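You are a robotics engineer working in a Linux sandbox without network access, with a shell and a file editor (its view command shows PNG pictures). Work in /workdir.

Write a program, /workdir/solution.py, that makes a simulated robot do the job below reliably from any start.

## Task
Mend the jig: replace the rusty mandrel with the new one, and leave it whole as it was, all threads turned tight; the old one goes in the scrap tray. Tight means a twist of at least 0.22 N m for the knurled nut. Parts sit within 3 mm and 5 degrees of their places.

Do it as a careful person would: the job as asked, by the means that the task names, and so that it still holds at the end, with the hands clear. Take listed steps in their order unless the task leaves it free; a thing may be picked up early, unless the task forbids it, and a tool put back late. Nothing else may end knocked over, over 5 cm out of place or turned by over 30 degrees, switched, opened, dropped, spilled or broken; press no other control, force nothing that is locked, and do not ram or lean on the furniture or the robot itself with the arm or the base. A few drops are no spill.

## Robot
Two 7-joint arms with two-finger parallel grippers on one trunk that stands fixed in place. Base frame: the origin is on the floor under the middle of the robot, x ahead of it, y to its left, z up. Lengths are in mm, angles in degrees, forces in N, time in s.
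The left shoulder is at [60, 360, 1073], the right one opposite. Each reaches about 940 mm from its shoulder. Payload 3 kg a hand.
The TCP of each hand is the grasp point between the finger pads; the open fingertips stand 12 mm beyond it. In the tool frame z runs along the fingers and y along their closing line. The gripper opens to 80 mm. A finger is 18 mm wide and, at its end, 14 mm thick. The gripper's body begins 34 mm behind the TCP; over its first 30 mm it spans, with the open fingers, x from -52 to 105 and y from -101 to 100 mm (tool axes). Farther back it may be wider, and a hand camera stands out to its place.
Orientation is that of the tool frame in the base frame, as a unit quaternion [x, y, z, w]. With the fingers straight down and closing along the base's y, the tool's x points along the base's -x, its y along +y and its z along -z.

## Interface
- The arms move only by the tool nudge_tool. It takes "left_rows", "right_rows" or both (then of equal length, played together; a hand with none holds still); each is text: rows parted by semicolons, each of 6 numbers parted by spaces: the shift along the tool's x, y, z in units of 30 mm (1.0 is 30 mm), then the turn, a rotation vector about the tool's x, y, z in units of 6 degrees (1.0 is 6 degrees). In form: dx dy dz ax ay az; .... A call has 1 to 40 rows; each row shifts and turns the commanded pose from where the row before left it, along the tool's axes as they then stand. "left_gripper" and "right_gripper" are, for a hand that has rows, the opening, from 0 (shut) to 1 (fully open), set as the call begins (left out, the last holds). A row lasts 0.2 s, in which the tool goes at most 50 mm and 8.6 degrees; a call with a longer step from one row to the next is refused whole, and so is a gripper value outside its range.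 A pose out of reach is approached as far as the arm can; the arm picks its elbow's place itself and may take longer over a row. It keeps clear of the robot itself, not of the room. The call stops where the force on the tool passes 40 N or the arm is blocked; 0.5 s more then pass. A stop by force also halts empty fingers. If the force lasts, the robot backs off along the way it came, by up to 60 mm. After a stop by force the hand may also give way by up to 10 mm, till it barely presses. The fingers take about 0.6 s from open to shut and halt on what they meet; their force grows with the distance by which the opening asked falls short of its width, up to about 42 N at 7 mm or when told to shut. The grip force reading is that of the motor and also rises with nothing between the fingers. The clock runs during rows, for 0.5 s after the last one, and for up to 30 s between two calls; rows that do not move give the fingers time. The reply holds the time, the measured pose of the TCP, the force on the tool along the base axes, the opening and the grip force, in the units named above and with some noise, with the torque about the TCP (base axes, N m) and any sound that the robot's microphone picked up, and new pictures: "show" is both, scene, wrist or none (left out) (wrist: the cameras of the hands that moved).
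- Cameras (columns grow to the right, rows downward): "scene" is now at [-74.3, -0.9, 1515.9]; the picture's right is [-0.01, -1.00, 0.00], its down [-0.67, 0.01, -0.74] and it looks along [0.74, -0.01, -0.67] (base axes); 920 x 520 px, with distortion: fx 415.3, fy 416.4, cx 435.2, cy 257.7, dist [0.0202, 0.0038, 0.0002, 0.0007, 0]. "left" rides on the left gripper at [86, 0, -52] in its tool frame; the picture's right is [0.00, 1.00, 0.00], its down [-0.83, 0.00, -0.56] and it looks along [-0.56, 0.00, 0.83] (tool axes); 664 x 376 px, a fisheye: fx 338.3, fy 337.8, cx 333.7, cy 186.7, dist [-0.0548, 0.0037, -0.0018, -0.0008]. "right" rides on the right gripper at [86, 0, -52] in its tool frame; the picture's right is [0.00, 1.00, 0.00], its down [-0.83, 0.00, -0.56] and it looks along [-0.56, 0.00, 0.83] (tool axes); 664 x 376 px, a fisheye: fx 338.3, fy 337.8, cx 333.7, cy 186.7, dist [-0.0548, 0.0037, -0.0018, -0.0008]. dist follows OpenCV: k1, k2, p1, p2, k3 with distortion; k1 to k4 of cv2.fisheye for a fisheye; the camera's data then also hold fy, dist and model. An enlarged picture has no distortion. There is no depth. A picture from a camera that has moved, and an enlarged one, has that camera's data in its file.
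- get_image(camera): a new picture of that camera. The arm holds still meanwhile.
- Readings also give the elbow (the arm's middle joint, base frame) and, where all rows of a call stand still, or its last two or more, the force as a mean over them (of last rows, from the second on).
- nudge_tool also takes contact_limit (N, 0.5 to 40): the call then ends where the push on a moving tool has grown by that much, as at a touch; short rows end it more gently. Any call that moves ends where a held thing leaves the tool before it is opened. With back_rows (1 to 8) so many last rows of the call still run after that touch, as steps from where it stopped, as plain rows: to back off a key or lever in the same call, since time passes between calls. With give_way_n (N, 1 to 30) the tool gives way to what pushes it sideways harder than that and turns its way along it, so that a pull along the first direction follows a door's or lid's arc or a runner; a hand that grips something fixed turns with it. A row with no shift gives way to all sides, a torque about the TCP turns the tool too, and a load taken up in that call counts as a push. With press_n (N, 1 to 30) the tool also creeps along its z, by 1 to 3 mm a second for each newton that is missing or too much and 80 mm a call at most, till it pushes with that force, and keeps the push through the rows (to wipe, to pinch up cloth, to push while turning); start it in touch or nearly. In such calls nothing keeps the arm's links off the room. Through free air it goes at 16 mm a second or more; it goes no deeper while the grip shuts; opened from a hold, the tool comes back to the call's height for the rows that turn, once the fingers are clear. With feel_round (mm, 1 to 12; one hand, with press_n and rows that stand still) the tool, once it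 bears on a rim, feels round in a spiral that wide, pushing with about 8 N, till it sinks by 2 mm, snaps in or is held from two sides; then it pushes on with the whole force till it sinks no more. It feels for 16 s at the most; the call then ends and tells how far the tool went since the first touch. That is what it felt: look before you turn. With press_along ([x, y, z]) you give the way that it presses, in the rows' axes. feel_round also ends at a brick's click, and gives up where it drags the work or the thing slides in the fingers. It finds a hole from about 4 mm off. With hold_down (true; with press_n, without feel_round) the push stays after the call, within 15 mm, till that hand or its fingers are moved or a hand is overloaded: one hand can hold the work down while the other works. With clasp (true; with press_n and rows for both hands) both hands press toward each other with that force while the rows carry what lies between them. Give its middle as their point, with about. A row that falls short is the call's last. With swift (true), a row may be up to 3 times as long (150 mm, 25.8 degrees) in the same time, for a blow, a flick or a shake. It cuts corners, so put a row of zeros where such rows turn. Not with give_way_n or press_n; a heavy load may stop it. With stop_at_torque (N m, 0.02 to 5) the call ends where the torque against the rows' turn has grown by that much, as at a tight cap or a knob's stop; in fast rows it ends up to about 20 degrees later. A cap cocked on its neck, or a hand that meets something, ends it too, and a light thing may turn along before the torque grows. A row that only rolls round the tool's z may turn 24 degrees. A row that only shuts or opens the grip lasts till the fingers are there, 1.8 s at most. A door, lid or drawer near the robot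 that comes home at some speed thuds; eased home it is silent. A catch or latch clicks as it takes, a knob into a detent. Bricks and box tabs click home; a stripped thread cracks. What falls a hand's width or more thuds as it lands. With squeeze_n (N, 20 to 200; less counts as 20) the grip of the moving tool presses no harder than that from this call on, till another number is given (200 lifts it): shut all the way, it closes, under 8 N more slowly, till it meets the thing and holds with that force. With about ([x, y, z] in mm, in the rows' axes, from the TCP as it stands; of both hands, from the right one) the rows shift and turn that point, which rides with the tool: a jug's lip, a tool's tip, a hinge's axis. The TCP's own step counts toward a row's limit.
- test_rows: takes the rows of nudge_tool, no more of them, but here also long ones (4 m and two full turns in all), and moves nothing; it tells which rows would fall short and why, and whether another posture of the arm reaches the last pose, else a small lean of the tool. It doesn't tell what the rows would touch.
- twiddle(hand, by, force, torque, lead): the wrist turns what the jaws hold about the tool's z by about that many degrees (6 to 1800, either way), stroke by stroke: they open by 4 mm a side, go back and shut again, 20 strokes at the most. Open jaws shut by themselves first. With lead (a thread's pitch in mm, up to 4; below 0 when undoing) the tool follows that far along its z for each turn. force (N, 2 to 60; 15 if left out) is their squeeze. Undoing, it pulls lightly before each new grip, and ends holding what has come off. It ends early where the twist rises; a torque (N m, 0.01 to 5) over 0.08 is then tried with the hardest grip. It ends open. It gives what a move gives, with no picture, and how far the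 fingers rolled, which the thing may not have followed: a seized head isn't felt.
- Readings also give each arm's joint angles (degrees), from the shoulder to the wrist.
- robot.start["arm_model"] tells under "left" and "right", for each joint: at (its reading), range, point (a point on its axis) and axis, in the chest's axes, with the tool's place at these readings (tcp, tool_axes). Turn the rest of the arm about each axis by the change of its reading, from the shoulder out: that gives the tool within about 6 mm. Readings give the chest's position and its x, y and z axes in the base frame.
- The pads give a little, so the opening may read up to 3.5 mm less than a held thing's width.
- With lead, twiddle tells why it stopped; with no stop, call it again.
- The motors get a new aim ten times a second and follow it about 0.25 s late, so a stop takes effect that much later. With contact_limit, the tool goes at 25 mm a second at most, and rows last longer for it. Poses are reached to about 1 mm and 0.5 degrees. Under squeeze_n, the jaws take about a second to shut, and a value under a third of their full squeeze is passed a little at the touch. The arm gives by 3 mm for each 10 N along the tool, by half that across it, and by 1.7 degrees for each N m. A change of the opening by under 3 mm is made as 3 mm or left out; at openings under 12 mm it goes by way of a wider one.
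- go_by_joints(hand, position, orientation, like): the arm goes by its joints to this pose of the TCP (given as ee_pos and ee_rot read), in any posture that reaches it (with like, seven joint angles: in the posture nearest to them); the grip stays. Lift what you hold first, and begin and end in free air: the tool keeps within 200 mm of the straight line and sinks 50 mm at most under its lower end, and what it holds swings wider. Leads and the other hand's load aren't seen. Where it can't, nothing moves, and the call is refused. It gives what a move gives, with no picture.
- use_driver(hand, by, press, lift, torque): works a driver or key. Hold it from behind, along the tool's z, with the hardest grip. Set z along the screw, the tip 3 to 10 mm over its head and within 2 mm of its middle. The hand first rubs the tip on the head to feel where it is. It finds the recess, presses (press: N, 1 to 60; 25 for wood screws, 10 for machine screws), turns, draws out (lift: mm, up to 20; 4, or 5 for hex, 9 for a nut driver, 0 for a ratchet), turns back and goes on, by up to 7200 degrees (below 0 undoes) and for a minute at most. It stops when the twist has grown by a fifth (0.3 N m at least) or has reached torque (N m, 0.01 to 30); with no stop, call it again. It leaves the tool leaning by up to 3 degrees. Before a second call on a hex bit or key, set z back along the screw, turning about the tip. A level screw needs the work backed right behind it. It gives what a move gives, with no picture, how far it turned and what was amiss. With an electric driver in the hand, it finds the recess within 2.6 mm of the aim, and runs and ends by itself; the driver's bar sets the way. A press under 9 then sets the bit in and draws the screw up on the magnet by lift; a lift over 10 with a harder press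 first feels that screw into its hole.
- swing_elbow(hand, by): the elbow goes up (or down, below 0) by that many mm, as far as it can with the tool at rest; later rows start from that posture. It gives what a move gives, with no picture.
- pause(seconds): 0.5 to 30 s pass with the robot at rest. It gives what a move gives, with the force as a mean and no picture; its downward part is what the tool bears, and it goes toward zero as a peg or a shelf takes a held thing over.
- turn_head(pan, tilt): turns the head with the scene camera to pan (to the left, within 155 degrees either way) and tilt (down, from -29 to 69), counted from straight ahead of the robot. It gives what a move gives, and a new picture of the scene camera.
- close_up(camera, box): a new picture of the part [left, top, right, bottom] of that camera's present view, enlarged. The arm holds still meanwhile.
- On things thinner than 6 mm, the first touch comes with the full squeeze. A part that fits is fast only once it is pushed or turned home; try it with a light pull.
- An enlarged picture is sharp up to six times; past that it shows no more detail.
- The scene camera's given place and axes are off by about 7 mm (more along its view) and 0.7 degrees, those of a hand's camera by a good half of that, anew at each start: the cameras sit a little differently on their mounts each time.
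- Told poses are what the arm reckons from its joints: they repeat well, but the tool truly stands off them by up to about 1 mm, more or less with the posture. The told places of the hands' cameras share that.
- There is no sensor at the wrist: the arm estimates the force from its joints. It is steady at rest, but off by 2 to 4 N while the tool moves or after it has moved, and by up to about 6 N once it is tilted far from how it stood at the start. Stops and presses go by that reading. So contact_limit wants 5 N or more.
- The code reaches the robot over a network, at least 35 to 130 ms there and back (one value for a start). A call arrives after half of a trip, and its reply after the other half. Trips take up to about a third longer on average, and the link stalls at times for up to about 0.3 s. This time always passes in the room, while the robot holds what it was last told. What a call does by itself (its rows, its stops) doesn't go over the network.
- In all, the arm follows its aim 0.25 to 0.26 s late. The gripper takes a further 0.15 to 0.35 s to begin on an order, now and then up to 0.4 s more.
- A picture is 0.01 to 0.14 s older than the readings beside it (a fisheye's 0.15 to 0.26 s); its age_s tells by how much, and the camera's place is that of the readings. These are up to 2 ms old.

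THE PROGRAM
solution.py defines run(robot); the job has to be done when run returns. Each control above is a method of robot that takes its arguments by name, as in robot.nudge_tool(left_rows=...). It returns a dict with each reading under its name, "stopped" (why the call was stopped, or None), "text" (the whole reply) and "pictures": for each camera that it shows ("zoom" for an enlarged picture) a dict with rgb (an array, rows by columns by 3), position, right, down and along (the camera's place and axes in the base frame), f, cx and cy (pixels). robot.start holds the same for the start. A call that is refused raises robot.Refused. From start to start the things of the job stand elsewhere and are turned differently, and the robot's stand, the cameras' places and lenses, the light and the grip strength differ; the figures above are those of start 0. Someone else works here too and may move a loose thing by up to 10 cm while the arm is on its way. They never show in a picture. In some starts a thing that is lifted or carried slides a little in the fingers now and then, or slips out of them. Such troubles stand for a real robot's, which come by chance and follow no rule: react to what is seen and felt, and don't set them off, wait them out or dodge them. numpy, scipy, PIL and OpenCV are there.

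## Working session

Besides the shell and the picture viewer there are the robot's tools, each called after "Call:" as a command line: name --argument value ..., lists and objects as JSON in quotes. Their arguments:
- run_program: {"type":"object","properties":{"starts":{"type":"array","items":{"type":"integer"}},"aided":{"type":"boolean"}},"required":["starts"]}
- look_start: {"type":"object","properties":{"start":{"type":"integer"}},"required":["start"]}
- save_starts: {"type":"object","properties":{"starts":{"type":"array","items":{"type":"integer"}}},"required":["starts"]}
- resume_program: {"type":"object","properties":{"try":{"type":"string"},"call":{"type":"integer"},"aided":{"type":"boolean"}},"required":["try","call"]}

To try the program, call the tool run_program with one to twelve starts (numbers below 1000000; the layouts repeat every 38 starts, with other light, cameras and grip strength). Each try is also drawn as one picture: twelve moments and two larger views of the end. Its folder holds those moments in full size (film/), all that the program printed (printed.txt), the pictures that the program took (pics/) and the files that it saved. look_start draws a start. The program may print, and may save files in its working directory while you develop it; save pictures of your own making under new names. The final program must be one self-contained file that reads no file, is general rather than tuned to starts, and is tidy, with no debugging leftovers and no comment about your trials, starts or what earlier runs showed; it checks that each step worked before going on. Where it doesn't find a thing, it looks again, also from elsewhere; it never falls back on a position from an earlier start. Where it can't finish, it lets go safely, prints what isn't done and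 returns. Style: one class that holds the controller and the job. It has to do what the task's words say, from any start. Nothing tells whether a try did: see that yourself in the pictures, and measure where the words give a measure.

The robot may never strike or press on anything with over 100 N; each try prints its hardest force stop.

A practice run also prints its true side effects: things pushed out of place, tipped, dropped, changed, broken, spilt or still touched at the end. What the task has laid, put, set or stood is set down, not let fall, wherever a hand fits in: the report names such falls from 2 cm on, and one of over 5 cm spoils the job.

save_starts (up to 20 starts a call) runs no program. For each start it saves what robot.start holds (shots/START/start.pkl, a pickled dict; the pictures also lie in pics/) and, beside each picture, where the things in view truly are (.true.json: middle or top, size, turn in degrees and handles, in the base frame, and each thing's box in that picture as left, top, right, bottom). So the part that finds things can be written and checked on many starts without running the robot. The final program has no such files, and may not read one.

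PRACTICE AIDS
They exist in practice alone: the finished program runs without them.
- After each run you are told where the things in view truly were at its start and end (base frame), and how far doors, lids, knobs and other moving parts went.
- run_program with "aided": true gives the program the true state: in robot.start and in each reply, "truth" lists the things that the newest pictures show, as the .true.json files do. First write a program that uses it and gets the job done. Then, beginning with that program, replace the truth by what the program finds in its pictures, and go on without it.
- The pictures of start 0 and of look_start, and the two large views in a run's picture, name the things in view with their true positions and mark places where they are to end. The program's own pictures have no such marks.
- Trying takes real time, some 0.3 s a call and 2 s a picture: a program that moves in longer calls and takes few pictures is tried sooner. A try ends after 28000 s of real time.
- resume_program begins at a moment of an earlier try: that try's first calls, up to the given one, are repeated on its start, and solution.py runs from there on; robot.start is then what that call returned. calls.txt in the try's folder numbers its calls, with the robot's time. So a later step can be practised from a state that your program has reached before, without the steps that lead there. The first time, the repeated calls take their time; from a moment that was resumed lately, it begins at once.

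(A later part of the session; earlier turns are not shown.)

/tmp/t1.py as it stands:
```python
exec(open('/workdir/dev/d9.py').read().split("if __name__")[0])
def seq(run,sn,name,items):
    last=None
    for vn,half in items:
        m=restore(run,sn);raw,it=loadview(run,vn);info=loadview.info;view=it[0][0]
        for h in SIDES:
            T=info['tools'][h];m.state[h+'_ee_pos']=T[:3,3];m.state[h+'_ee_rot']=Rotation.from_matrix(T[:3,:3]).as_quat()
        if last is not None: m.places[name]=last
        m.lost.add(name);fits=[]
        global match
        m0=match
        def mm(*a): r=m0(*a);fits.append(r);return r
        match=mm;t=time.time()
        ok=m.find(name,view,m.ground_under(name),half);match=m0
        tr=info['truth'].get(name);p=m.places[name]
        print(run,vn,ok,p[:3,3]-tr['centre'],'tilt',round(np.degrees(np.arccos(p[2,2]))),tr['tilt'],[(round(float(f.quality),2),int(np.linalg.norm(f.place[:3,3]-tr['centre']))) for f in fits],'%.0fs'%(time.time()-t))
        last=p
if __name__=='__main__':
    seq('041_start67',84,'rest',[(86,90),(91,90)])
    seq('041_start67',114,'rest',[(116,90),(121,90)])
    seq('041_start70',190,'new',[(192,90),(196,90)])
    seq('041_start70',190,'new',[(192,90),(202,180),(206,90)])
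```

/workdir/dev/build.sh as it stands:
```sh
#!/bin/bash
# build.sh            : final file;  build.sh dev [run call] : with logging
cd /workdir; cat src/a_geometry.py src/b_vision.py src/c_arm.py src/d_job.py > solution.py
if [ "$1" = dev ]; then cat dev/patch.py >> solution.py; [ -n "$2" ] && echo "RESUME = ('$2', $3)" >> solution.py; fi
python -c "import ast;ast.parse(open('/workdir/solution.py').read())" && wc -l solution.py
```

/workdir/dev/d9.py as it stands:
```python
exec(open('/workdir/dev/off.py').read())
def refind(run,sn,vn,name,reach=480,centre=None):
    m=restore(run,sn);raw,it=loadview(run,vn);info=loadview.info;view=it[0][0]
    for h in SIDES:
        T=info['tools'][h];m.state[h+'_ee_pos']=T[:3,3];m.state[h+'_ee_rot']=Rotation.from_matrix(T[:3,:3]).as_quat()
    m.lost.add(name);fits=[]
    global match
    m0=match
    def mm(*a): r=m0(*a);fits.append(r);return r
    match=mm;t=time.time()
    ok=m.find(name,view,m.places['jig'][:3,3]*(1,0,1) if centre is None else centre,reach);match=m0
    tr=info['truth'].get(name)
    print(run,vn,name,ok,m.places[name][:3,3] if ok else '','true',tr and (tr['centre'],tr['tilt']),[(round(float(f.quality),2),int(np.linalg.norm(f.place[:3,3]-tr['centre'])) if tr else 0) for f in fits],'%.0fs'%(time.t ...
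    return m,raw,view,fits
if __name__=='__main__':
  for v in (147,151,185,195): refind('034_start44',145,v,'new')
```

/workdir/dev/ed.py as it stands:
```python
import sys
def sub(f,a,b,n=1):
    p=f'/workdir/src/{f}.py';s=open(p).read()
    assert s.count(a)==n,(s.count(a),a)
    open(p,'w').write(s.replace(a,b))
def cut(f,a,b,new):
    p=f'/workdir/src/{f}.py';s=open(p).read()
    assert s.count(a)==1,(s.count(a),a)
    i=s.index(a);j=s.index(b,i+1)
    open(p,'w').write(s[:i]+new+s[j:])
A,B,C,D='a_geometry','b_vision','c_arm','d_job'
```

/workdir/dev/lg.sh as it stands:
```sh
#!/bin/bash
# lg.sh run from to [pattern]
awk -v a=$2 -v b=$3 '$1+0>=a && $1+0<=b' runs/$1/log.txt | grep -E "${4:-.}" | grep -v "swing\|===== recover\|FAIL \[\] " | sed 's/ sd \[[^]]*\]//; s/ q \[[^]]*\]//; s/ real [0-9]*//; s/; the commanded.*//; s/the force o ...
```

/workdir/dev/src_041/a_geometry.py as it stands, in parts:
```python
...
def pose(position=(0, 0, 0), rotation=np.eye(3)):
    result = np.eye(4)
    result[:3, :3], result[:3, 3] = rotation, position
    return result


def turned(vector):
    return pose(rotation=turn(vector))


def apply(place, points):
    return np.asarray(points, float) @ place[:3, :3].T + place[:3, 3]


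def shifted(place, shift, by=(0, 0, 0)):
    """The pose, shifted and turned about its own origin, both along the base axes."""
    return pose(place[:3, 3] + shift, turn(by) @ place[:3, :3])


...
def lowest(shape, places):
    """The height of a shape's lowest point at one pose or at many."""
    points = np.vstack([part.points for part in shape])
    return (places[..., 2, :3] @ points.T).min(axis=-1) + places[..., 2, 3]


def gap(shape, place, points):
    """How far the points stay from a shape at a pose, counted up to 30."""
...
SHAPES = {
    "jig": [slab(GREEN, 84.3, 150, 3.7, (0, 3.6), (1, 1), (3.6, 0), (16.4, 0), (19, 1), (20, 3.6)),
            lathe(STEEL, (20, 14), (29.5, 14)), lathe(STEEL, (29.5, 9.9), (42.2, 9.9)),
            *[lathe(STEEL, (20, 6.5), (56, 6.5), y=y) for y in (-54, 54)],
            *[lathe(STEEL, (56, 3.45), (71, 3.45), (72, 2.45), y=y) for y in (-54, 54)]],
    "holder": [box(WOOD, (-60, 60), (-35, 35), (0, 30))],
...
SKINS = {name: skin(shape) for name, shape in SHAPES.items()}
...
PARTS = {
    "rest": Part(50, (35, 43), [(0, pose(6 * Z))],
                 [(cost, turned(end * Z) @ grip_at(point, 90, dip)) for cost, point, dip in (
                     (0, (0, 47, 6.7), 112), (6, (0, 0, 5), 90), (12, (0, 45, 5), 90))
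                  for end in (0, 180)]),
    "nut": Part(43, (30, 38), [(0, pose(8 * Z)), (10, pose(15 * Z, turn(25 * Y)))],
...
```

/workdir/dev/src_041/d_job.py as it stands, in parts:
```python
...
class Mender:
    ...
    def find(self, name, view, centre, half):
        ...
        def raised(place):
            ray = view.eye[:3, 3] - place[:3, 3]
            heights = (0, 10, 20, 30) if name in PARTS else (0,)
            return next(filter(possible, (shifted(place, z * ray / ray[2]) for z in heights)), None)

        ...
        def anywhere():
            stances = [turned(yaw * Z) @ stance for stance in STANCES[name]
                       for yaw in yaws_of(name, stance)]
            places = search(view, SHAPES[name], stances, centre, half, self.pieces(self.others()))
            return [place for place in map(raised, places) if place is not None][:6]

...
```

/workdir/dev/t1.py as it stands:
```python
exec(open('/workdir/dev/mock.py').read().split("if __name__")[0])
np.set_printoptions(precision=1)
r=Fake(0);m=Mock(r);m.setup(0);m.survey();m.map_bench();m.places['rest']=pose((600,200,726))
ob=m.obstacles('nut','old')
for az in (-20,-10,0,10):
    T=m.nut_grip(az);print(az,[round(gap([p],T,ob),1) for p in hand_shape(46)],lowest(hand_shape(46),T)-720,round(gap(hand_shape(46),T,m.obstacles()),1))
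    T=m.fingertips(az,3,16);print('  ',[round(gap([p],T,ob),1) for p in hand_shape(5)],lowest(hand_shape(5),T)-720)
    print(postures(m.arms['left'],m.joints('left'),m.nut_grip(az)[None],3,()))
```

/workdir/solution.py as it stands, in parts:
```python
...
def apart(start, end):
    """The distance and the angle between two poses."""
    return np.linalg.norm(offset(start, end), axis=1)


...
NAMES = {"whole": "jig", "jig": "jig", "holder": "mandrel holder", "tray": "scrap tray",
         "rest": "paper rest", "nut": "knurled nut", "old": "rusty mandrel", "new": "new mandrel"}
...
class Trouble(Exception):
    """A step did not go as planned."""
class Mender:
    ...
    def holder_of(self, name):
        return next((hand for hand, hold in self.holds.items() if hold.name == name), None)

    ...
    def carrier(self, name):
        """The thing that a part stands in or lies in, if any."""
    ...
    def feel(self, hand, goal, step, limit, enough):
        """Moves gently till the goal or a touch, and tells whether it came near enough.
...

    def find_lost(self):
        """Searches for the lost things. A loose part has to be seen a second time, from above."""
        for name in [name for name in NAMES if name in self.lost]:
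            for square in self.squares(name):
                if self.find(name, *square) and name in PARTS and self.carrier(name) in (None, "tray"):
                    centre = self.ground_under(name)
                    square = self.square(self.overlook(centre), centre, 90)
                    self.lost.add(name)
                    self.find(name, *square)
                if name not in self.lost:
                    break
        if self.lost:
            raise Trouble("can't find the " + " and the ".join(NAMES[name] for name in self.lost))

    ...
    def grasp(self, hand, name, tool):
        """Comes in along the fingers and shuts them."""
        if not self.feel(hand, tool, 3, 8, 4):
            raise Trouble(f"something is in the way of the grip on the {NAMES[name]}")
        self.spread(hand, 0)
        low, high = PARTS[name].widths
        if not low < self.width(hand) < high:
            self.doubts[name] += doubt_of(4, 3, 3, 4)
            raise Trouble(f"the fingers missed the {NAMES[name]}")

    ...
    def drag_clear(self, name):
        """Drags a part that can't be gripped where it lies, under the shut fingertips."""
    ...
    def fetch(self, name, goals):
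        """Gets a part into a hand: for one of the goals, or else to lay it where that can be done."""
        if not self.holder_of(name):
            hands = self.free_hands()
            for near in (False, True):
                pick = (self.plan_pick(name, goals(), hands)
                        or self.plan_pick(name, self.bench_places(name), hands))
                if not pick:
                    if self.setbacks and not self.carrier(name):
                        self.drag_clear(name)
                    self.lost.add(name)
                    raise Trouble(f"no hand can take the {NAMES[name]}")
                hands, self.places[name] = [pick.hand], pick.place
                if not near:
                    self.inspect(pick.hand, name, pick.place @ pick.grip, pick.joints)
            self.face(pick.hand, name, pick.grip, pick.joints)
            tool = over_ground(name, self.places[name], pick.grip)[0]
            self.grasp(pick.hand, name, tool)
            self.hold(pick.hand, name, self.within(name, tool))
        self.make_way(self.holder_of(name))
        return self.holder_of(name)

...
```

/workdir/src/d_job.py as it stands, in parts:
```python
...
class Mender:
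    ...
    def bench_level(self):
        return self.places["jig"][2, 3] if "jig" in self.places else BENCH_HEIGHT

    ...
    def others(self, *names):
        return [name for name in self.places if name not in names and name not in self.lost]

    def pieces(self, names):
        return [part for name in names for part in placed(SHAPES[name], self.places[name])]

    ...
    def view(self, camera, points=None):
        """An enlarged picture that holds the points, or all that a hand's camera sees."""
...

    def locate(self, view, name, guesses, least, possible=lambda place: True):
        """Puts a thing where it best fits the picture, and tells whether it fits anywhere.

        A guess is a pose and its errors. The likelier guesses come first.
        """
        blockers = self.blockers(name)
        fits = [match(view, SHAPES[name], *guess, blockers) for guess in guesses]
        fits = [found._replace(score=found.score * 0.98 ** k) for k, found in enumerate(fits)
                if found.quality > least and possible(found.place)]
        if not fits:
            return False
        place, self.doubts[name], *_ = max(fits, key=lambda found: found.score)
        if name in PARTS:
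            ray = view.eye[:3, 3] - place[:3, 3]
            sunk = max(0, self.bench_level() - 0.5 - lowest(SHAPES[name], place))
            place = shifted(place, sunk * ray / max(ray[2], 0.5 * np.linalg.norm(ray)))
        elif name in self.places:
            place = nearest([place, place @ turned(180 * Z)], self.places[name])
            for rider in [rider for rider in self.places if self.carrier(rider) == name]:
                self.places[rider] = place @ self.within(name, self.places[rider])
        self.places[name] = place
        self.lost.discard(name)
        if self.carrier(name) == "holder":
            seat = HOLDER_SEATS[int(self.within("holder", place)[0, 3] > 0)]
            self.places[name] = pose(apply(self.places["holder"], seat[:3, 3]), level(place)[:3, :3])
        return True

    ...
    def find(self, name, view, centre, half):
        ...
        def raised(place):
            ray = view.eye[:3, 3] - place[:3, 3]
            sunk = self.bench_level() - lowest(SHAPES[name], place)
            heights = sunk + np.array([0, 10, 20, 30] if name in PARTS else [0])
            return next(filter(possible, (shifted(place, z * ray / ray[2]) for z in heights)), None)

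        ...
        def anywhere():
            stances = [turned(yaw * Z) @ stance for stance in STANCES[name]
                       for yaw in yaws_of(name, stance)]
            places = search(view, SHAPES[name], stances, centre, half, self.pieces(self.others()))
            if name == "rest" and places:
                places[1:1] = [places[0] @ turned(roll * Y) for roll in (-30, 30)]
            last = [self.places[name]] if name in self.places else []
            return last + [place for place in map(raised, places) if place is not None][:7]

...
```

View /tmp/c.jpg

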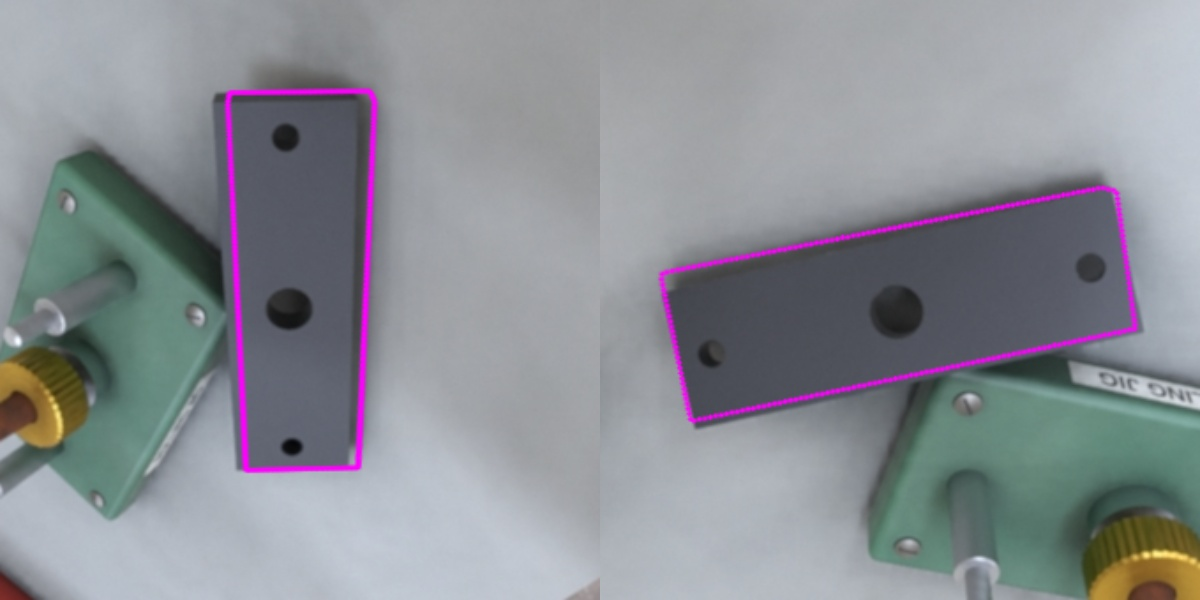

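```bash
cd /workdir && python - <<'E'
exec(open('dev/ed.py').read())
sub(D,'''            if name == "rest" and places:
                places[1:1] = [places[0] @ turned(roll * Y) for roll in (-30, 30)]
''','')
sub(D,"if place is not None][:7]","if place is not None][:6]")
sub(D,'''            sunk = self.bench_level() - lowest(SHAPES[name], place)
            heights = sunk + np.array([0, 10, 20, 30] if name in PARTS else [0])
''','''            heights = (0, 10, 20, 30) if name in PARTS else (0,)
''')
sub(D,'''            ray = view.eye[:3, 3] - place[:3, 3]
            sunk = max(0, self.bench_level() - 0.5 - lowest(SHAPES[name], place))
            place = shifted(place, sunk * ray / max(ray[2], 0.5 * np.linalg.norm(ray)))
        elif''','''            place = self.settled(name, place, view.eye[:3, 3] - place[:3, 3])
        elif''')
sub(D,'''    def locate(self,''','''    def settled(self, name, place, ray):
        """A part's pose, slid along the line of sight till it neither floats nor is sunk."""
        up, solids = ray / max(ray[2], 0.5 * np.linalg.norm(ray)), self.pieces(self.others(name))
        while (height := lowest(SHAPES[name], place) - self.bench_level()) > 3:
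            if gap(solids, pose(), apply(place, SKINS[name])) < 2:
                break
            place = shifted(place, -2 * up)
        return shifted(place, max(0, -0.5 - height) * up)

    def locate(self,''')
E
OMP_NUM_THREADS=1 python /tmp/t1.py | cut -c1-90; dev/lg.sh 041_start67 20 70 '=====|TROUBLE|INJECT'; ls runs/041_start67/s*.pkl runs/041_start70/s*.pkl runs/041_start69/s*.pkl | tr '\n' ' '
```

```text
041_start67 86 True [-4.6 -7.9 12. ] tilt 33 31 [(0.0, 116), (0.0, 124), (0.0, 124), (0.0,
041_start67 91 True [-0.  -5.1  2. ] tilt 27 31 [(0.0, 116), (0.0, 124), (0.0, 124), (0.0,
041_start67 116 True [-4.4 -7.3 11.2] tilt 32 31 [(0.0, 116), (0.0, 124), (0.0, 124), (0.0
041_start67 121 True [ 0.3 -4.8  1.2] tilt 26 31 [(0.0, 116), (0.0, 124), (0.0, 124), (0.0
041_start70 192 True [-1.4 -0.2 -0.8] tilt 0 0 [(0.0, 135), (0.58, 71), (0.82, 1), (0.51, 
041_start70 196 True [-1.9 -2.4  0. ] tilt 0 0 [(0.0, 114), (0.0, 135), (0.0, 57), (0.87, 
041_start70 192 True [-1.4 -0.2 -0.8] tilt 0 0 [(0.0, 135), (0.58, 71), (0.82, 1), (0.51, 
041_start70 202 True [-1.  -0.6 -0.6] tilt 1 0 [(0.0, 114), (0.0, 135), (0.0, 57), (0.75, 
041_start70 206 True [-1.4 -2.2 -0.1] tilt 0 0 [(0.0, 114), (0.0, 135), (0.0, 57), (0.87, 
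 35 65.6 INJECT rest 7
 37 69.8 TROUBLE the paper rest slipped out of the fingers
 38 72.3 ===== find_lost
 59 275.0 ===== ['rest']('lay',)
 67 315.8 TROUBLE the paper rest is not where it was expected
 68 319.7 ===== find_lost
runs/041_start67/s000.pkl runs/041_start67/s015.pkl runs/041_start67/s038.pkl runs/041_start67/s059.pkl runs/041_start67/s068.pkl runs/041_start67/s075.pkl runs/041_start67/s084.pkl runs/041_start67/s091.pkl runs/041_start67/s099.pkl runs/041_start67/s105.pkl runs/041_start67/s114.pkl runs/041_start67/s121.pkl runs/041_start67/s130.pkl runs/041_start69/s000.pkl runs/041_start69/s015.pkl runs/041_start69/s038.pkl runs/041_start69/s048.pkl runs/041_start69/s146.pkl runs/041_start69/s152.pkl runs/041_start69/s168.pkl runs/041_start69/s179.pkl runs/041_start69/s199.pkl runs/041_start69/s211.pkl runs/041_start69/s227.pkl runs/041_start69/s235.pkl runs/041_start69/s244.pkl runs/041_start69/s261.pkl runs/041_start69/s278.pkl runs/041_start69/s295.pkl runs/041_start69/s312.pkl runs/041_start70/s000.pkl runs/041_start70/s013.pkl runs/041_start70/s036.pkl runs/041_start70/s038.pkl runs/041_start70/s060.pkl runs/041_start70/s062.pkl runs/041_start70/s069.pkl runs/041_start70/s079.pkl runs/041_start70/s121.pkl runs/041_start70/s141.pkl runs/041_start70/s147.pkl runs/041_start70/s172.pkl runs/041_start70/s190.pkl runs/041_start70/s206.pkl runs/041_start70/s207.pkl runs/041_start70/s223.pkl runs/041_start70/s224.pkl runs/041_start70/s240.pkl runs/041_start70/s241.pkl runs/041_start70/s257.pkl runs/041_start70/s258.pkl runs/041_start70/s270.pkl runs/041_start70/s271.pkl runs/041_start70/s275.pkl 
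```

```bash
cd /workdir && dev/build.sh dev 041_start67 38; dev/lg.sh 041_start69 140 330 '=====|TROUBLE|INJECT|plan_pick' | cut -c1-140
```

```text
1851 solution.py
143 324.9 INJECT nut 7
145 329.3 TROUBLE the knurled nut slipped out of the fingers
146 331.8 ===== find_lost
152 348.1 ===== ['old']('lay',)
152 348.1 plan_pick old (51, 'left', [0], 'z[99 -9 -10] x[10 -1 100]'
156 364.3 plan_pick old (51, 'left', [0], 'z[99 -9 -10] x[10 -1 100]'
165 378.3 INJECT old 4
167 381.6 TROUBLE the rusty mandrel slipped out of the fingers
168 384.1 ===== find_lost
179 400.3 ===== fit_mandrel
179 400.3 plan_pick new (77, 'right', [0], 'z[96 -26 -9] x[8 -2 100]'
183 423.1 plan_pick new (87, 'right', [0], 'z[96 -26 -9] x[8 -2 100]'
194 436.9 INJECT new 4
196 440.5 TROUBLE the new mandrel slipped out of the fingers
199 445.8 ===== find_lost
211 512.5 ===== fit_mandrel
211 512.5 plan_pick new (47, 'right', [0], 'z[-12 -2 -99] x[-98 -15 12]'
215 534.7 plan_pick new None 0.7s
215 534.7 plan_pick new None 0.4s
224 558.7 TROUBLE no hand can take the new mandrel
227 564.2 ===== find_lost
235 589.6 ===== fit_mandrel
235 589.6 plan_pick new None 0.9s
235 589.6 plan_pick new None 0.5s
241 626.7 TROUBLE no hand can take the new mandrel
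244 632.0 ===== find_lost
261 720.8 ===== fit_mandrel
261 720.8 plan_pick new (30, 'right', [0], 'z[15 -4 -99] x[-93 -34 -13]'
265 745.2 plan_pick new (19, 'right', [0], 'z[16 -4 -99] x[-93 -34 -14]'
275 758.3 TROUBLE something is in the way of the grip on the new mandrel
278 763.8 ===== fit_mandrel
278 763.8 plan_pick new (33, 'right', [0], 'z[15 -4 -99] x[-93 -34 -13]'
282 767.9 plan_pick new (34, 'right', [2], 'z[14 5 -99] x[-93 -33 -15]'
292 780.9 TROUBLE something is in the way of the grip on the new mandrel
295 786.4 ===== fit_mandrel
295 786.4 plan_pick new (40, 'right', [0], 'z[15 -4 -99] x[-93 -34 -13]'
299 790.9 plan_pick new (75, 'right', [2], 'z[11 13 -99] x[-94 -32 -14]'
309 805.3 TROUBLE something is in the way of the grip on the new mandrel
312 810.6 ===== []('park', 'SIDES')
```

Call:
resume_program --try "041_start67" --call 38 --aided true

```text
start 67: the program ran to its end; ended at 756 s after 319 calls; force stops 3, the hardest at 40 N; side effects: none; picture: runs/043_start67/film.png
truly, at the start (base frame, mm): new mandrel middle [789.0, -314.0, 798.0], turned -107.0 degrees; paper rest middle [785.0, -80.0, 782.0], turned -90.0 degrees; knurled nut middle [785.0, -80.0, 764.0], turned -90.0 degrees; rusty mandrel middle [785.0, -80.0, 810.0], turned -90.0 degrees; scrap tray top [756.0, 193.0, 724.0], turned -80.0 degrees; mandrel holder middle [817.0, -322.0, 735.0], turned -107.0 degrees; scrap tray middle [756.0, 193.0, 735.0], turned -80.0 degrees
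truly, at the end (base frame, mm): new mandrel middle [785.0, -80.0, 810.0], turned -100.0 degrees; paper rest middle [785.0, -80.0, 782.0], turned -90.0 degrees; knurled nut middle [785.0, -80.0, 764.0], turned -6.0 degrees; rusty mandrel middle [758.0, 195.0, 730.0], turned 99.0 degrees; scrap tray top [756.0, 194.0, 724.0], turned -80.0 degrees; top plate middle [680.0, 530.0, 732.0], turned -90.0 degrees; mandrel holder middle [817.0, -322.0, 735.0], turned -107.0 degrees; catch tray middle [795.0, 485.0, 731.0], turned -90.0 degrees; scrap tray middle [756.0, 194.0, 735.0], turned -80.0 degrees; thumb nut middle [655.0, 637.0, 728.0], turned -90.0 degrees; hand wheel middle [787.0, 610.0, 747.0], turned 112.0 degrees; thumb nut middle [713.0, 637.0, 728.0], turned -90.0 degrees; steel roller middle [850.0, 602.0, 743.0], turned 5.0 degrees; thumb nut middle [655.0, 695.0, 728.0], turned -90.0 degrees; thumb nut middle [713.0, 695.0, 728.0], turned -90.0 degrees; roller rest middle [845.0, 610.0, 732.0], turned -90.0 degrees
148 s: the paper rest is not where it was expected
The jig is mended, and the rusty mandrel lies in the scrap tray.
```

```bash
cd /workdir && grep -n -i "passed\|force on the tool\|blocked" runs/043_start67/log.txt | grep -v "changed by as much" | cut -c1-260 | sed 's/\[ */[/g; s/  */ /g'; dev/lg.sh 043_start67 38 100 '=====|TROUBLE|plan_pick|locate rest OK' | cut -c1-200; dev/build.sh dev 041_start70 190
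```

```text
78:118 313.6 nudge l 40 -> [754.5 -68. 763.4] w 0.0 F [1.1 3.1 5.3] q [33 65 2 72 -134 36 -32] stopped in row 6 (left hand): the force on the tool passed its limit at 40 N (the readings are from after the stop); the commanded pose is now the 
97:136 339.8 nudge l 40 -> [754.6 -67.4 763.6] w 9.9 F [0. 2.7 3.8] q [35 65 -1 72 -133 34 -31] stopped in row 38 (left hand): the force on the tool passed its limit at 40 N (the readings are from after the stop); the commanded pose is now the
226:263 588.8 nudge l 24 -> [753. -75. 762.4] w 8.0 F [1.7 4.4 4. ] q [38 66 -6 70 -134 30 -28] stopped in row 23 (left hand): the force on the tool passed its limit at 40 N (the readings are from after the stop); the commanded pose is now th
 38 72.3 ===== find_lost
 40 73.4 locate rest OK [0.53, 0.54, 0.55, 0.67, 0.84, 0.81, 0.56, 0.46, 0.56] [730.1 -174.9 739.5] tilt 30.7 yaw 31.1 moved [159. 42.9] err [0.1 -2.9 4.5] true yaw -59.0 tilt 31
 44 107.4 locate rest OK [0.42, 0.51, 0.37, 0.38, 0.67, 0.66, 0.42, 0.65] [709.3 -174.2 758.3] tilt 37.8 yaw 30.3 moved [28. 22.9] err [-20.7 -2.2 23.3] true yaw -59.0 tilt 31
 44 107.4 ===== ['rest']('lay',)
 44 107.4 plan_pick rest (55, 'right', [1], 'z[45 20 -87] x[48 -88 5]'
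 52 148.2 TROUBLE the paper rest is not where it was expected
 53 151.8 ===== find_lost
 55 152.8 locate rest OK [0.53, 0.46, 0.45, 0.57, 0.62, 0.7, 0.51, 0.39, 0.69, 0.42, 0.68] [725.8 -179.5 746.6] tilt 32.6 yaw 30.4 moved [20.8 16.3] err [-4.2 -7.5 11.6] true yaw -59.0 tilt 31
 60 190.0 locate rest OK [0.57, 0.51, 0.38, 0.49, 0.67, 0.7, 0.42, 0.47, 0.36, 0.59] [730.2 -177.1 736.8] tilt 26.0 yaw 30.6 moved [11.1 10.2] err [0.2 -5.1 1.8] true yaw -59.0 tilt 31
 60 190.0 ===== ['rest']('lay',)
 60 190.0 plan_pick rest (24, 'right', [2], 'z[38 21 -90] x[-51 86 -1]'
 64 224.9 locate rest OK [0.67] [729.8 -169.1 736.8] tilt 29.4 yaw 30.7 moved [8. 3.6] err [-0.2 2.9 1.8] true yaw -59.0 tilt 31
 64 224.9 plan_pick rest (31, 'right', [3], 'z[42 25 -87] x[51 -86 0]'
 73 240.2 locate rest OK [0.65] [730.9 -172.6 735.9] tilt 30.6 yaw 30.8 moved [3.7 1.1] err [0.9 -0.6 0.9] true yaw -59.0 tilt 31
 89 265.0 locate rest OK [0.85] [675.8 -260.4 727. ] tilt 0.1 yaw -0.0 moved [1.7 0.1] err [0.8 -0.4 1. ] true yaw -90.0 tilt 0
 89 265.0 ===== take_nut_off
1851 solution.py
```

Call:
resume_program --try "041_start70" --call 190 --aided true

```text
start 70: the program ran to its end; ended at 814 s after 170 calls; force stops 0; side effects: none; picture: runs/044_start70/film.png
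truly, at the start (base frame, mm): new mandrel middle [784.0, -245.0, 798.0], turned -83.0 degrees; paper rest middle [735.0, -80.0, 782.0], turned -90.0 degrees; knurled nut middle [735.0, -80.0, 764.0], turned -90.0 degrees; rusty mandrel middle [735.0, -80.0, 810.0], turned -90.0 degrees; scrap tray top [763.0, 158.0, 724.0], turned -78.0 degrees; scrap tray middle [763.0, 158.0, 735.0], turned -78.0 degrees; mandrel holder middle [813.0, -241.0, 735.0], turned -83.0 degrees
truly, at the end (base frame, mm): new mandrel middle [735.0, -81.0, 810.0], turned -83.0 degrees; paper rest middle [735.0, -80.0, 782.0], turned -90.0 degrees; knurled nut middle [735.0, -80.0, 764.0], turned 50.0 degrees; rusty mandrel middle [764.0, 159.0, 730.0], turned 97.0 degrees; scrap tray top [763.0, 158.0, 724.0], turned -78.0 degrees; top plate middle [630.0, 530.0, 732.0], turned -90.0 degrees; catch tray middle [745.0, 485.0, 731.0], turned -90.0 degrees; mandrel holder middle [813.0, -241.0, 735.0], turned -83.0 degrees; hand wheel middle [737.0, 610.0, 747.0], turned 112.0 degrees; thumb nut middle [605.0, 637.0, 728.0], turned -90.0 degrees; thumb nut middle [663.0, 637.0, 728.0], turned -90.0 degrees; scrap tray middle [763.0, 158.0, 735.0], turned -78.0 degrees; steel roller middle [800.0, 602.0, 743.0], turned 5.0 degrees; roller rest middle [795.0, 610.0, 732.0], turned -90.0 degrees; thumb nut middle [605.0, 695.0, 728.0], turned -90.0 degrees; brass roller middle [857.0, 610.0, 745.0], turned 0.0 degrees
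The jig is mended, and the rusty mandrel lies in the scrap tray.
```

```bash
cd /workdir && dev/build.sh dev 041_start69 261; echo '_MAXTR = 12' >> solution.py
```

```text
1851 solution.py
```

Call:
resume_program --try "041_start69" --call 261 --aided true

```text
start 69: the program ran to its end; ended at 945 s after 172 calls; force stops 3, the hardest at 40 N; side effects: none; picture: runs/045_start69/film.png
truly, at the start (base frame, mm): new mandrel middle [656.0, -238.0, 798.0], turned -99.0 degrees; paper rest middle [735.0, -30.0, 782.0], turned -90.0 degrees; knurled nut middle [735.0, -30.0, 764.0], turned -90.0 degrees; rusty mandrel middle [735.0, -30.0, 810.0], turned -90.0 degrees; scrap tray top [760.0, 203.0, 724.0], turned -115.0 degrees; mandrel holder middle [685.0, -243.0, 735.0], turned -99.0 degrees; scrap tray middle [760.0, 203.0, 735.0], turned -115.0 degrees
truly, at the end (base frame, mm): new mandrel middle [701.0, -173.0, 726.0], turned 109.0 degrees; paper rest middle [697.0, -137.0, 726.0], turned 11.0 degrees; knurled nut middle [743.0, 63.0, 728.0], turned 89.0 degrees; rusty mandrel middle [864.0, -41.0, 726.0], turned -16.0 degrees; scrap tray top [760.0, 203.0, 724.0], turned -115.0 degrees; mandrel holder middle [723.0, -273.0, 735.0], turned -101.0 degrees; catch tray middle [745.0, 535.0, 731.0], turned -90.0 degrees; top plate middle [630.0, 580.0, 732.0], turned -90.0 degrees; scrap tray middle [760.0, 203.0, 735.0], turned -115.0 degrees; hand wheel middle [737.0, 660.0, 747.0], turned 112.0 degrees; thumb nut middle [605.0, 687.0, 728.0], turned -90.0 degrees; thumb nut middle [663.0, 687.0, 728.0], turned -90.0 degrees; steel roller middle [800.0, 652.0, 743.0], turned 5.0 degrees; roller rest middle [795.0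, 660.0, 732.0], turned -90.0 degrees
737 s: something is in the way of the grip on the new mandrel
759 s: something is in the way of the grip on the new mandrel
781 s: something is in the way of the grip on the new mandrel
804 s: something is in the way of the grip on the new mandrel
826 s: something is in the way of the grip on the new mandrel
848 s: something is in the way of the grip on the new mandrel
870 s: something is in the way of the grip on the new mandrel
892 s: something is in the way of the grip on the new mandrel
914 s: something is in the way of the grip on the new mandrel
937 s: something is in the way of the grip on the new mandrel
Not done, and what depends on it: fit the new mandrel.
```

```bash
cd /workdir && dev/lg.sh 045_start69 261 300 | cut -c1-220; dev/lg.sh 041_start69 199 261 'nudge.*press|holder|locate new OK|TROUBLE|TOUCH' | cut -c1-220; ls runs/045_start69/v* | head -8
```

```text
261 720.8 PLAN {}
261 720.8 ===== fit_mandrel
261 720.8 plan_pick new (11, 'right', [2], 'z[20 -11 -97] x[-93 -35 -15]'
263 720.8 nudge r 8 -> [637.8 -172. 853.9] w 11.0 F [-1.1 0.3 0.4]
265 724.7 locate new OK [0.92] [700.3 -173.2 727.5] tilt 92.1 yaw -62.5 moved [6. 4.8] err [-0.7 -0.2 1.5] true yaw 110.0 tilt 94
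265 724.7 plan_pick new (21, 'right', [2], 'z[13 5 -99] x[-93 -33 -14]'
266 724.7 nudge r 1 {'right_gripper': 0.38} -> [637.8 -172.1 853.9] w 29.9 F [-1.3 0.3 0.1]
268 726.6 nudge r 7 -> [710.6 -169.5 779.3] w 29.9 F [-0.1 0.4 0.8]
270 729.7 locate new OK [0.91] [700.7 -172.5 727.4] tilt 91.8 yaw 33.4 moved [0.8 0.6] err [-0.3 0.5 1.4] true yaw 110.0 tilt 94
271 729.7 nudge r 1 -> [711.8 -168.3 778.5] w 29.9 F [-0.7 0.3 0.6]
272 730.8 nudge r 16 {'contact_limit': 8} -> [715.8 -166.9 745.2] w 29.9 F [-0.4 0.4 0.5] stopped in row 14 (right hand): TOUCH
273 734.2 nudge r 1 -> [715.9 -166.8 747. ] w 29.9 F [-0.1 0.2 0.4]
274 734.9 nudge r 5 {'contact_limit': 11} -> [716.7 -166.7 745.3] w 29.9 F [-1.2 0.4 0.4] stopped in row 5 (right hand): TOUCH
275 736.4 nudge r 1 -> [715.2 -166.9 746.2] w 29.9 F [-0.7 -0.1 0.3]
275 737.2 TROUBLE something is in the way of the grip on the new mandrel
276 737.2 nudge r 1 {'right_gripper': 0.51} -> [715.3 -166.9 746.2] w 40.9 F [-0.4 0.3 0.2]
277 738.4 nudge r 5 -> [709.6 -169.8 790.9] w 40.9 F [1.1 0.9 -1.8]
278 742.5 ===== fit_mandrel
278 742.5 plan_pick new (21, 'right', [0], 'z[14 -4 -99] x[-93 -34 -12]'
280 742.5 nudge r 7 -> [639.1 -181.7 858.2] w 40.9 F [-0.3 0.3 -0.2]
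282 746.3 locate new OK [0.88] [700.4 -173.3 727.6] tilt 91.9 yaw -46.8 moved [0.8 0.8] err [-0.6 -0.3 1.6] true yaw 110.0 tilt 94
282 746.3 plan_pick new (35, 'right', [2], 'z[16 -4 -99] x[-93 -34 -14]'
283 746.3 nudge r 1 {'right_gripper': 0.38} -> [639.2 -181.7 858.1] w 29.9 F [-0.1 0.3 -0.3]
285 748.3 nudge r 8 -> [708.4 -165.8 780.5] w 29.9 F [0. 0.8 -0.4]
287 751.6 locate new OK [0.91] [701. -172.4 727.6] tilt 91.7 yaw -47.8 moved [1.1 1. ] err [-0. 0.6 1.6] true yaw 110.0 tilt 94
288 751.6 nudge r 1 -> [709.5 -165.5 779.4] w 29.9 F [-0.3 0.4 1.6]
289 752.6 nudge r 16 {'contact_limit': 8} -> [715.5 -165.7 747. ] w 29.9 F [-0.2 0.4 -0.1] stopped in row 15 (right hand): TOUCH
290 756.2 nudge r 1 -> [714.3 -166.1 748.2] w 29.9 F [0.2 1. -0.9]
291 757.0 nudge r 5 {'contact_limit': 11} -> [715.4 -165.5 747. ] w 30.1 F [0.3 1.3 0.1] stopped in row 5 (right hand): TOUCH
292 758.5 nudge r 1 -> [714.1 -166.7 748. ] w 29.9 F [0.3 0.1 -0.3]
292 759.3 TROUBLE something is in the way of the grip on the new mandrel
293 759.3 nudge r 1 {'right_gripper': 0.51} -> [713.9 -166.6 748.1] w 40.9 F [-0.9 0.7 0.2]
294 760.5 nudge r 5 -> [707.2 -165.2 792.4] w 40.9 F [-0.3 1.2 -0.2]
295 764.5 ===== fit_mandrel
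295 764.5 plan_pick new (27, 'right', [0], 'z[17 -12 -98] x[-93 -35 -11]'
297 764.5 nudge r 7 -> [635.7 -170.6 856.5] w 40.9 F [-0.3 0.5 0.6]
299 768.6 locate new OK [0.9] [700.2 -173. 727.9] tilt 91.8 yaw -59.8 moved [1.1 0.8] 
299 768.6 plan_pick new (31, 'right', [0], 'z[14 -4 -99] x[-93 -34 -12]'
300 768.6 nudge r 1 {'right_gripper': 0.38} -> [635.7 -170.5 856.6] w 29.9 F [-0.4 0.4 0.8]
207 467.4 locate new OK [0.46, 0.43, 0.63, 0.54, 0.5, 0.46, 0.5, 0.4, 0.81, 0.54, 0.51, 0.5] [617. -198.7 737.1] tilt 79.1 yaw -160.6 moved [116.8 161.5] err [0. -0.7 0.1] true yaw -79.0 tilt 80
211 512.5 locate new OK [0.39, 0.39, 0.5, 0.56, 0.69, 0.44, 0.47, 0.52, 0.51, 0.86, 0.88, 0.44] [615.9 -199.5 741.1] tilt 78.0 yaw -170.1 moved [4.1 2.1] err [-1.1 -1.5 4.1] true yaw -79.0 tilt 80
215 534.7 locate new OK [0.88] [617.5 -197.7 738.7] tilt 78.4 yaw -159.9 moved [3.4 2.3] err [0.5 0.3 1.7] true yaw -79.0 tilt 80
222 550.0 nudge l 30 {'press_n': 8} -> [703.3 -172.9 746.9] w 0.0 F [-1.2 1.6 6.8]
224 558.7 TROUBLE no hand can take the new mandrel
229 565.2 locate new OK [0.63, 0.43, 0.56, 0.61, 0.43, 0.52, 0.92, 0.57, 0.92, 0.51, 0.65, 0.55] [689.6 -210.8 725.4] tilt 94.0 yaw 97.5 moved [74.4 32.1] 
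235 589.6 locate new OK [0.43, 0.42, 0.54, 0.44, 0.45, 0.72, 0.54, 0.57, 0.76, 0.56, 0.46] [690.9 -212.3 727.5] tilt 91.0 yaw -21.7 moved [2.9 9.3] 
240 621.8 nudge r 15 {'press_n': 8} -> [732. -135.3 744.1] w 0.0 F [-0.9 0. 1.5]
241 626.7 TROUBLE no hand can take the new mandrel
257 709.2 locate new OK [0.4, 0.8, 0.65, 0.55, 0.53, 0.47, 0.85, 0.44, 0.6, 0.0] [703. -174. 726.5] tilt 92.3 yaw 27.9 moved [40.2 16.5] err [2. -1. 0.5] true yaw 110.0 tilt 94
261 720.8 locate new OK [0.63, 0.36, 0.46, 0.55, 0.38, 0.78, 0.39, 0.46, 0.47, 0.49, 0.0] [706.1 -173.1 726.2] tilt 92.6 yaw 96.9 moved [3.2 11.2] err [5.1 -0.1 0.2] true yaw 110.0 tilt 94
runs/045_start69/v265.jpg
runs/045_start69/v265.pkl
runs/045_start69/v270.jpg
runs/045_start69/v270.pkl
runs/045_start69/v282.jpg
runs/045_start69/v282.pkl
runs/045_start69/v287.jpg
runs/045_start69/v287.pkl
```

View /workdir/runs/045_start69/film.png

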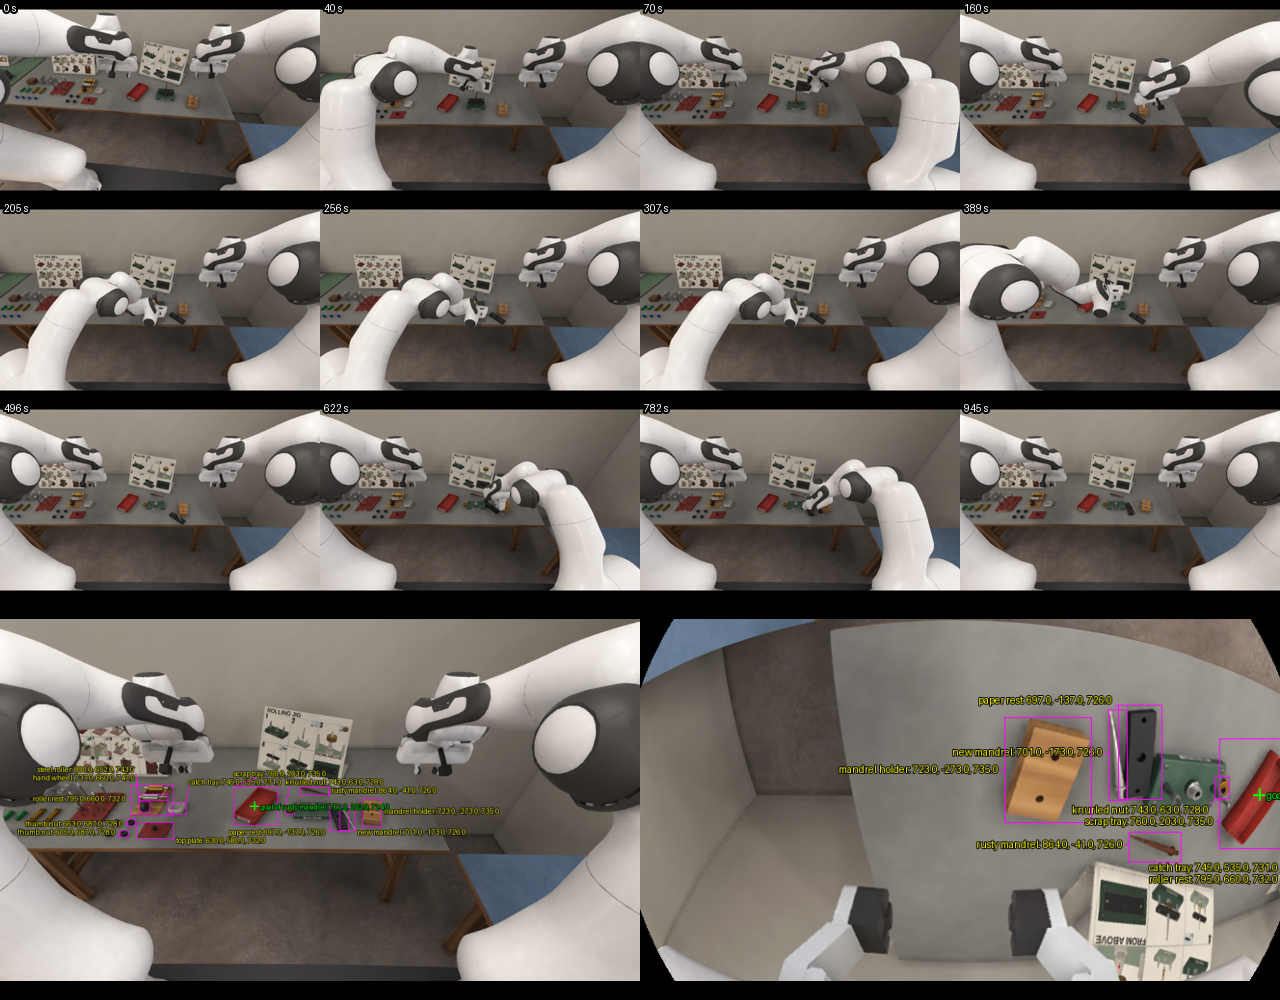

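```bash
cd /workdir && python - <<'E'
exec(open('dev/ed.py').read())
sub(D,'''        if not self.feel(hand, tool, 3, 8, 4):
            raise Trouble(f"something is in the way of the grip on the {NAMES[name]}")
''','''        if not self.feel(hand, tool, 3, 8, 4):
            self.mistrust(name)
            raise Trouble(f"something is in the way of the grip on the {NAMES[name]}")
''')
sub(D,'''                    if self.setbacks and not self.carrier(name):
                        self.drag_clear(name)
                    self.lost.add(name)
''','''                    if self.setbacks and not self.carrier(name):
                        self.drag_clear(name)
                    self.mistrust(name)
                    self.lost.add(name)
''')
sub(D,'''    def find_lost(self):''','''    def mistrust(self, name):
        """Counts the loose things round a part as lost, for they may have been shifted."""
        self.lost |= {other for other in self.others("jig")
                      if not self.holder_of(other) and not self.carrier(other)
                      and apart(self.places[other], self.places[name])[0] < 180}

    def find_lost(self):''')
E
dev/build.sh dev 041_start69 261; echo '_MAXTR = 12' >> solution.py
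```

```text
1859 solution.py
```

Call:
resume_program --try "041_start69" --call 261 --aided true

```text
start 69: the program ran to its end; ended at 1853 s after 381 calls; force stops 0; side effects: none; picture: runs/046_start69/film.png
truly, at the start (base frame, mm): new mandrel middle [656.0, -238.0, 798.0], turned -99.0 degrees; paper rest middle [735.0, -30.0, 782.0], turned -90.0 degrees; knurled nut middle [735.0, -30.0, 764.0], turned -90.0 degrees; rusty mandrel middle [735.0, -30.0, 810.0], turned -90.0 degrees; scrap tray top [760.0, 203.0, 724.0], turned -115.0 degrees; mandrel holder middle [685.0, -243.0, 735.0], turned -99.0 degrees; scrap tray middle [760.0, 203.0, 735.0], turned -115.0 degrees
truly, at the end (base frame, mm): new mandrel middle [735.0, -30.0, 810.0], turned 9.0 degrees; paper rest middle [686.0, -137.0, 726.0], turned 11.0 degrees; knurled nut middle [735.0, -30.0, 764.0], turned 49.0 degrees; rusty mandrel middle [864.0, -41.0, 726.0], turned -16.0 degrees; scrap tray top [761.0, 199.0, 724.0], turned -115.0 degrees; mandrel holder middle [723.0, -273.0, 735.0], turned -101.0 degrees; catch tray middle [745.0, 535.0, 731.0], turned -90.0 degrees; top plate middle [630.0, 580.0, 732.0], turned -90.0 degrees; scrap tray middle [761.0, 199.0, 735.0], turned -115.0 degrees; leaflet middle [1054.0, 10.0, 853.0], turned -109.0 degrees; hand wheel middle [737.0, 660.0, 747.0], turned 112.0 degrees; thumb nut middle [605.0, 687.0, 728.0], turned -90.0 degrees; thumb nut middle [663.0, 687.0, 728.0], turned -90.0 degrees; steel roller middle [800.0, 652.0, 743.0], turned 5.0 degrees; roller rest middle [795.0, 660.0, 732.0], turned -90.0 degrees
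738 s: something is in the way of the grip on the new mandrel
866 s: no hand can take the new mandrel
1091 s: no hand can take the new mandrel
1210 s: no hand can take the new mandrel
1323 s: no hand can take the new mandrel
1459 s: the new mandrel slipped out of the fingers
1493 s: something is in the way of the grip on the knurled nut
1580 s: the knurled nut slipped out of the fingers
1625 s: the knurled nut is not where it was expected
1798 s: no hand can take the rusty mandrel
1828 s: no hand can take the rusty mandrel
dev stop
```

```bash
cd /workdir && dev/lg.sh 046_start69 270 700 '=====|TROUBLE|plan_pick|press_n|locate (holder|tray) ' | cut -c1-170 | tail -60; ls runs/046_start69/s*.pkl | tail -4
```

```text
340 1088.8 nudge l 11 {'press_n': 8} -> [696.3 -174. 746.8] w 0.0 F [0.5 2.3 3.2] left hand out of reach, approached as far as the arm can: row 1 (row 1: joint 7 at its e
341 1091.0 TROUBLE no hand can take the new mandrel
344 1096.5 ===== find_lost
346 1097.5 locate holder OK [1.0, 1.0, 0.49, 0.39, 0.48, 0.39] [724.7 -272.2 718.9] tilt 0.3 yaw -10.9 moved [0.3 0.1] err [1.7 0.8 -1.1] true yaw -101.0 tilt 0
362 1176.0 ===== fit_mandrel
362 1176.0 plan_pick new None 0.3s
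362 1176.0 plan_pick new None 0.3s
369 1205.6 nudge l 11 {'press_n': 8} -> [682.1 -185.8 735.1] w 0.0 F [-0.4 6. 5.1] left hand out of reach, approached as far as the arm can: row 6 (row 6: the arm is stre
371 1209.7 TROUBLE no hand can take the new mandrel
374 1215.2 ===== find_lost
376 1216.2 locate holder OK [1.0, 1.0, 0.39, 0.36, 0.36, 0.44, 0.49] [724.7 -272.7 719.2] tilt 0.3 yaw -10.9 moved [0.5 0.2] err [1.7 0.3 -0.8] true yaw -101.0 tilt 0
390 1289.5 ===== fit_mandrel
390 1289.5 plan_pick new None 0.3s
390 1289.5 plan_pick new None 0.3s
397 1318.6 nudge l 11 {'press_n': 8} -> [727.4 -191.3 747.2] w 0.0 F [-1.3 5.5 6.5] left hand out of reach, approached as far as the arm can: row 7 (row 7: joint 7 at its
399 1322.7 TROUBLE no hand can take the new mandrel
402 1328.0 ===== find_lost
404 1329.0 locate holder OK [1.0, 1.0, 0.37, 0.36, 0.95, 0.36, 0.37] [724.7 -271.8 719.3] tilt 0.4 yaw -10.9 moved [0.9 0.1] err [1.7 1.2 -0.7] true yaw -101.0 tilt 0
419 1398.6 ===== fit_mandrel
419 1398.6 plan_pick new (43, 'right', [0], 'z[10 17 -98] x[-99 3 -10]'
423 1417.4 plan_pick new (60, 'right', [0], 'z[10 17 -98] x[-100 3 -9]'
451 1458.8 TROUBLE the new mandrel slipped out of the fingers
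454 1464.0 ===== find_lost
456 1465.1 ===== put_nut_on
456 1465.1 plan_pick nut None 1.1s
456 1465.1 plan_pick nut (-4, 'left', [2], 'z[-2 -9 -100] x[18 -98 9]'
462 1479.3 plan_pick nut (24, 'left', [1], 'z[4 -69 -72] x[8 -72 69]'
472 1492.9 TROUBLE something is in the way of the grip on the knurled nut
475 1498.4 ===== find_lost
477 1499.4 locate tray OK [1.0, 0.0] [764.3 200. 719.3] tilt 0.6 yaw -25.6 moved [3.7 0.6] err [3.3 1. -0.7] true yaw -115.0 tilt 0
492 1540.5 ===== put_nut_on
492 1540.5 plan_pick nut None 1.1s
492 1540.5 plan_pick nut (1, 'left', [2], 'z[-4 -10 -99] x[9 -99 9]'
498 1560.4 plan_pick nut None 0.8s
498 1560.4 plan_pick nut (-3, 'left', [2], 'z[-2 -9 -100] x[18 -98 9]'
509 1579.7 TROUBLE the knurled nut slipped out of the fingers
512 1585.0 ===== find_lost
518 1597.4 ===== put_nut_on
518 1597.4 plan_pick nut (39, 'left', [1], 'z[65 19 -73] x[71 18 68]'
522 1610.5 plan_pick nut (46, 'left', [1], 'z[-24 -63 -74] x[-24 -69 68]'
531 1625.3 TROUBLE the knurled nut is not where it was expected
534 1631.4 ===== find_lost
540 1642.3 ===== put_nut_on
540 1642.3 plan_pick nut (49, 'left', [1], 'z[65 19 -74] x[72 18 67]'
544 1655.4 plan_pick nut (43, 'left', [1], 'z[68 13 -73] x[72 11 69]'
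567 1689.4 ===== tighten_nut
620 1798.2 ===== ['old']('lay', 'tray_places')
620 1798.2 plan_pick old None 0.2s
620 1798.2 plan_pick old None 0.2s
620 1798.2 TROUBLE no hand can take the rusty mandrel
623 1803.9 ===== find_lost
635 1828.3 ===== ['old']('lay', 'tray_places')
635 1828.3 plan_pick old None 0.2s
635 1828.3 plan_pick old None 0.2s
635 1828.3 TROUBLE no hand can take the rusty mandrel
636 1840.6 ===== find_lost
642 1853.4 ===== ['old']('lay', 'tray_places')
642 1853.4 plan_pick old None 0.2s
642 1853.4 plan_pick old None 0.2s
642 1853.4 TROUBLE no hand can take the rusty mandrel
runs/046_start69/s623.pkl
runs/046_start69/s635.pkl
runs/046_start69/s636.pkl
runs/046_start69/s642.pkl
```

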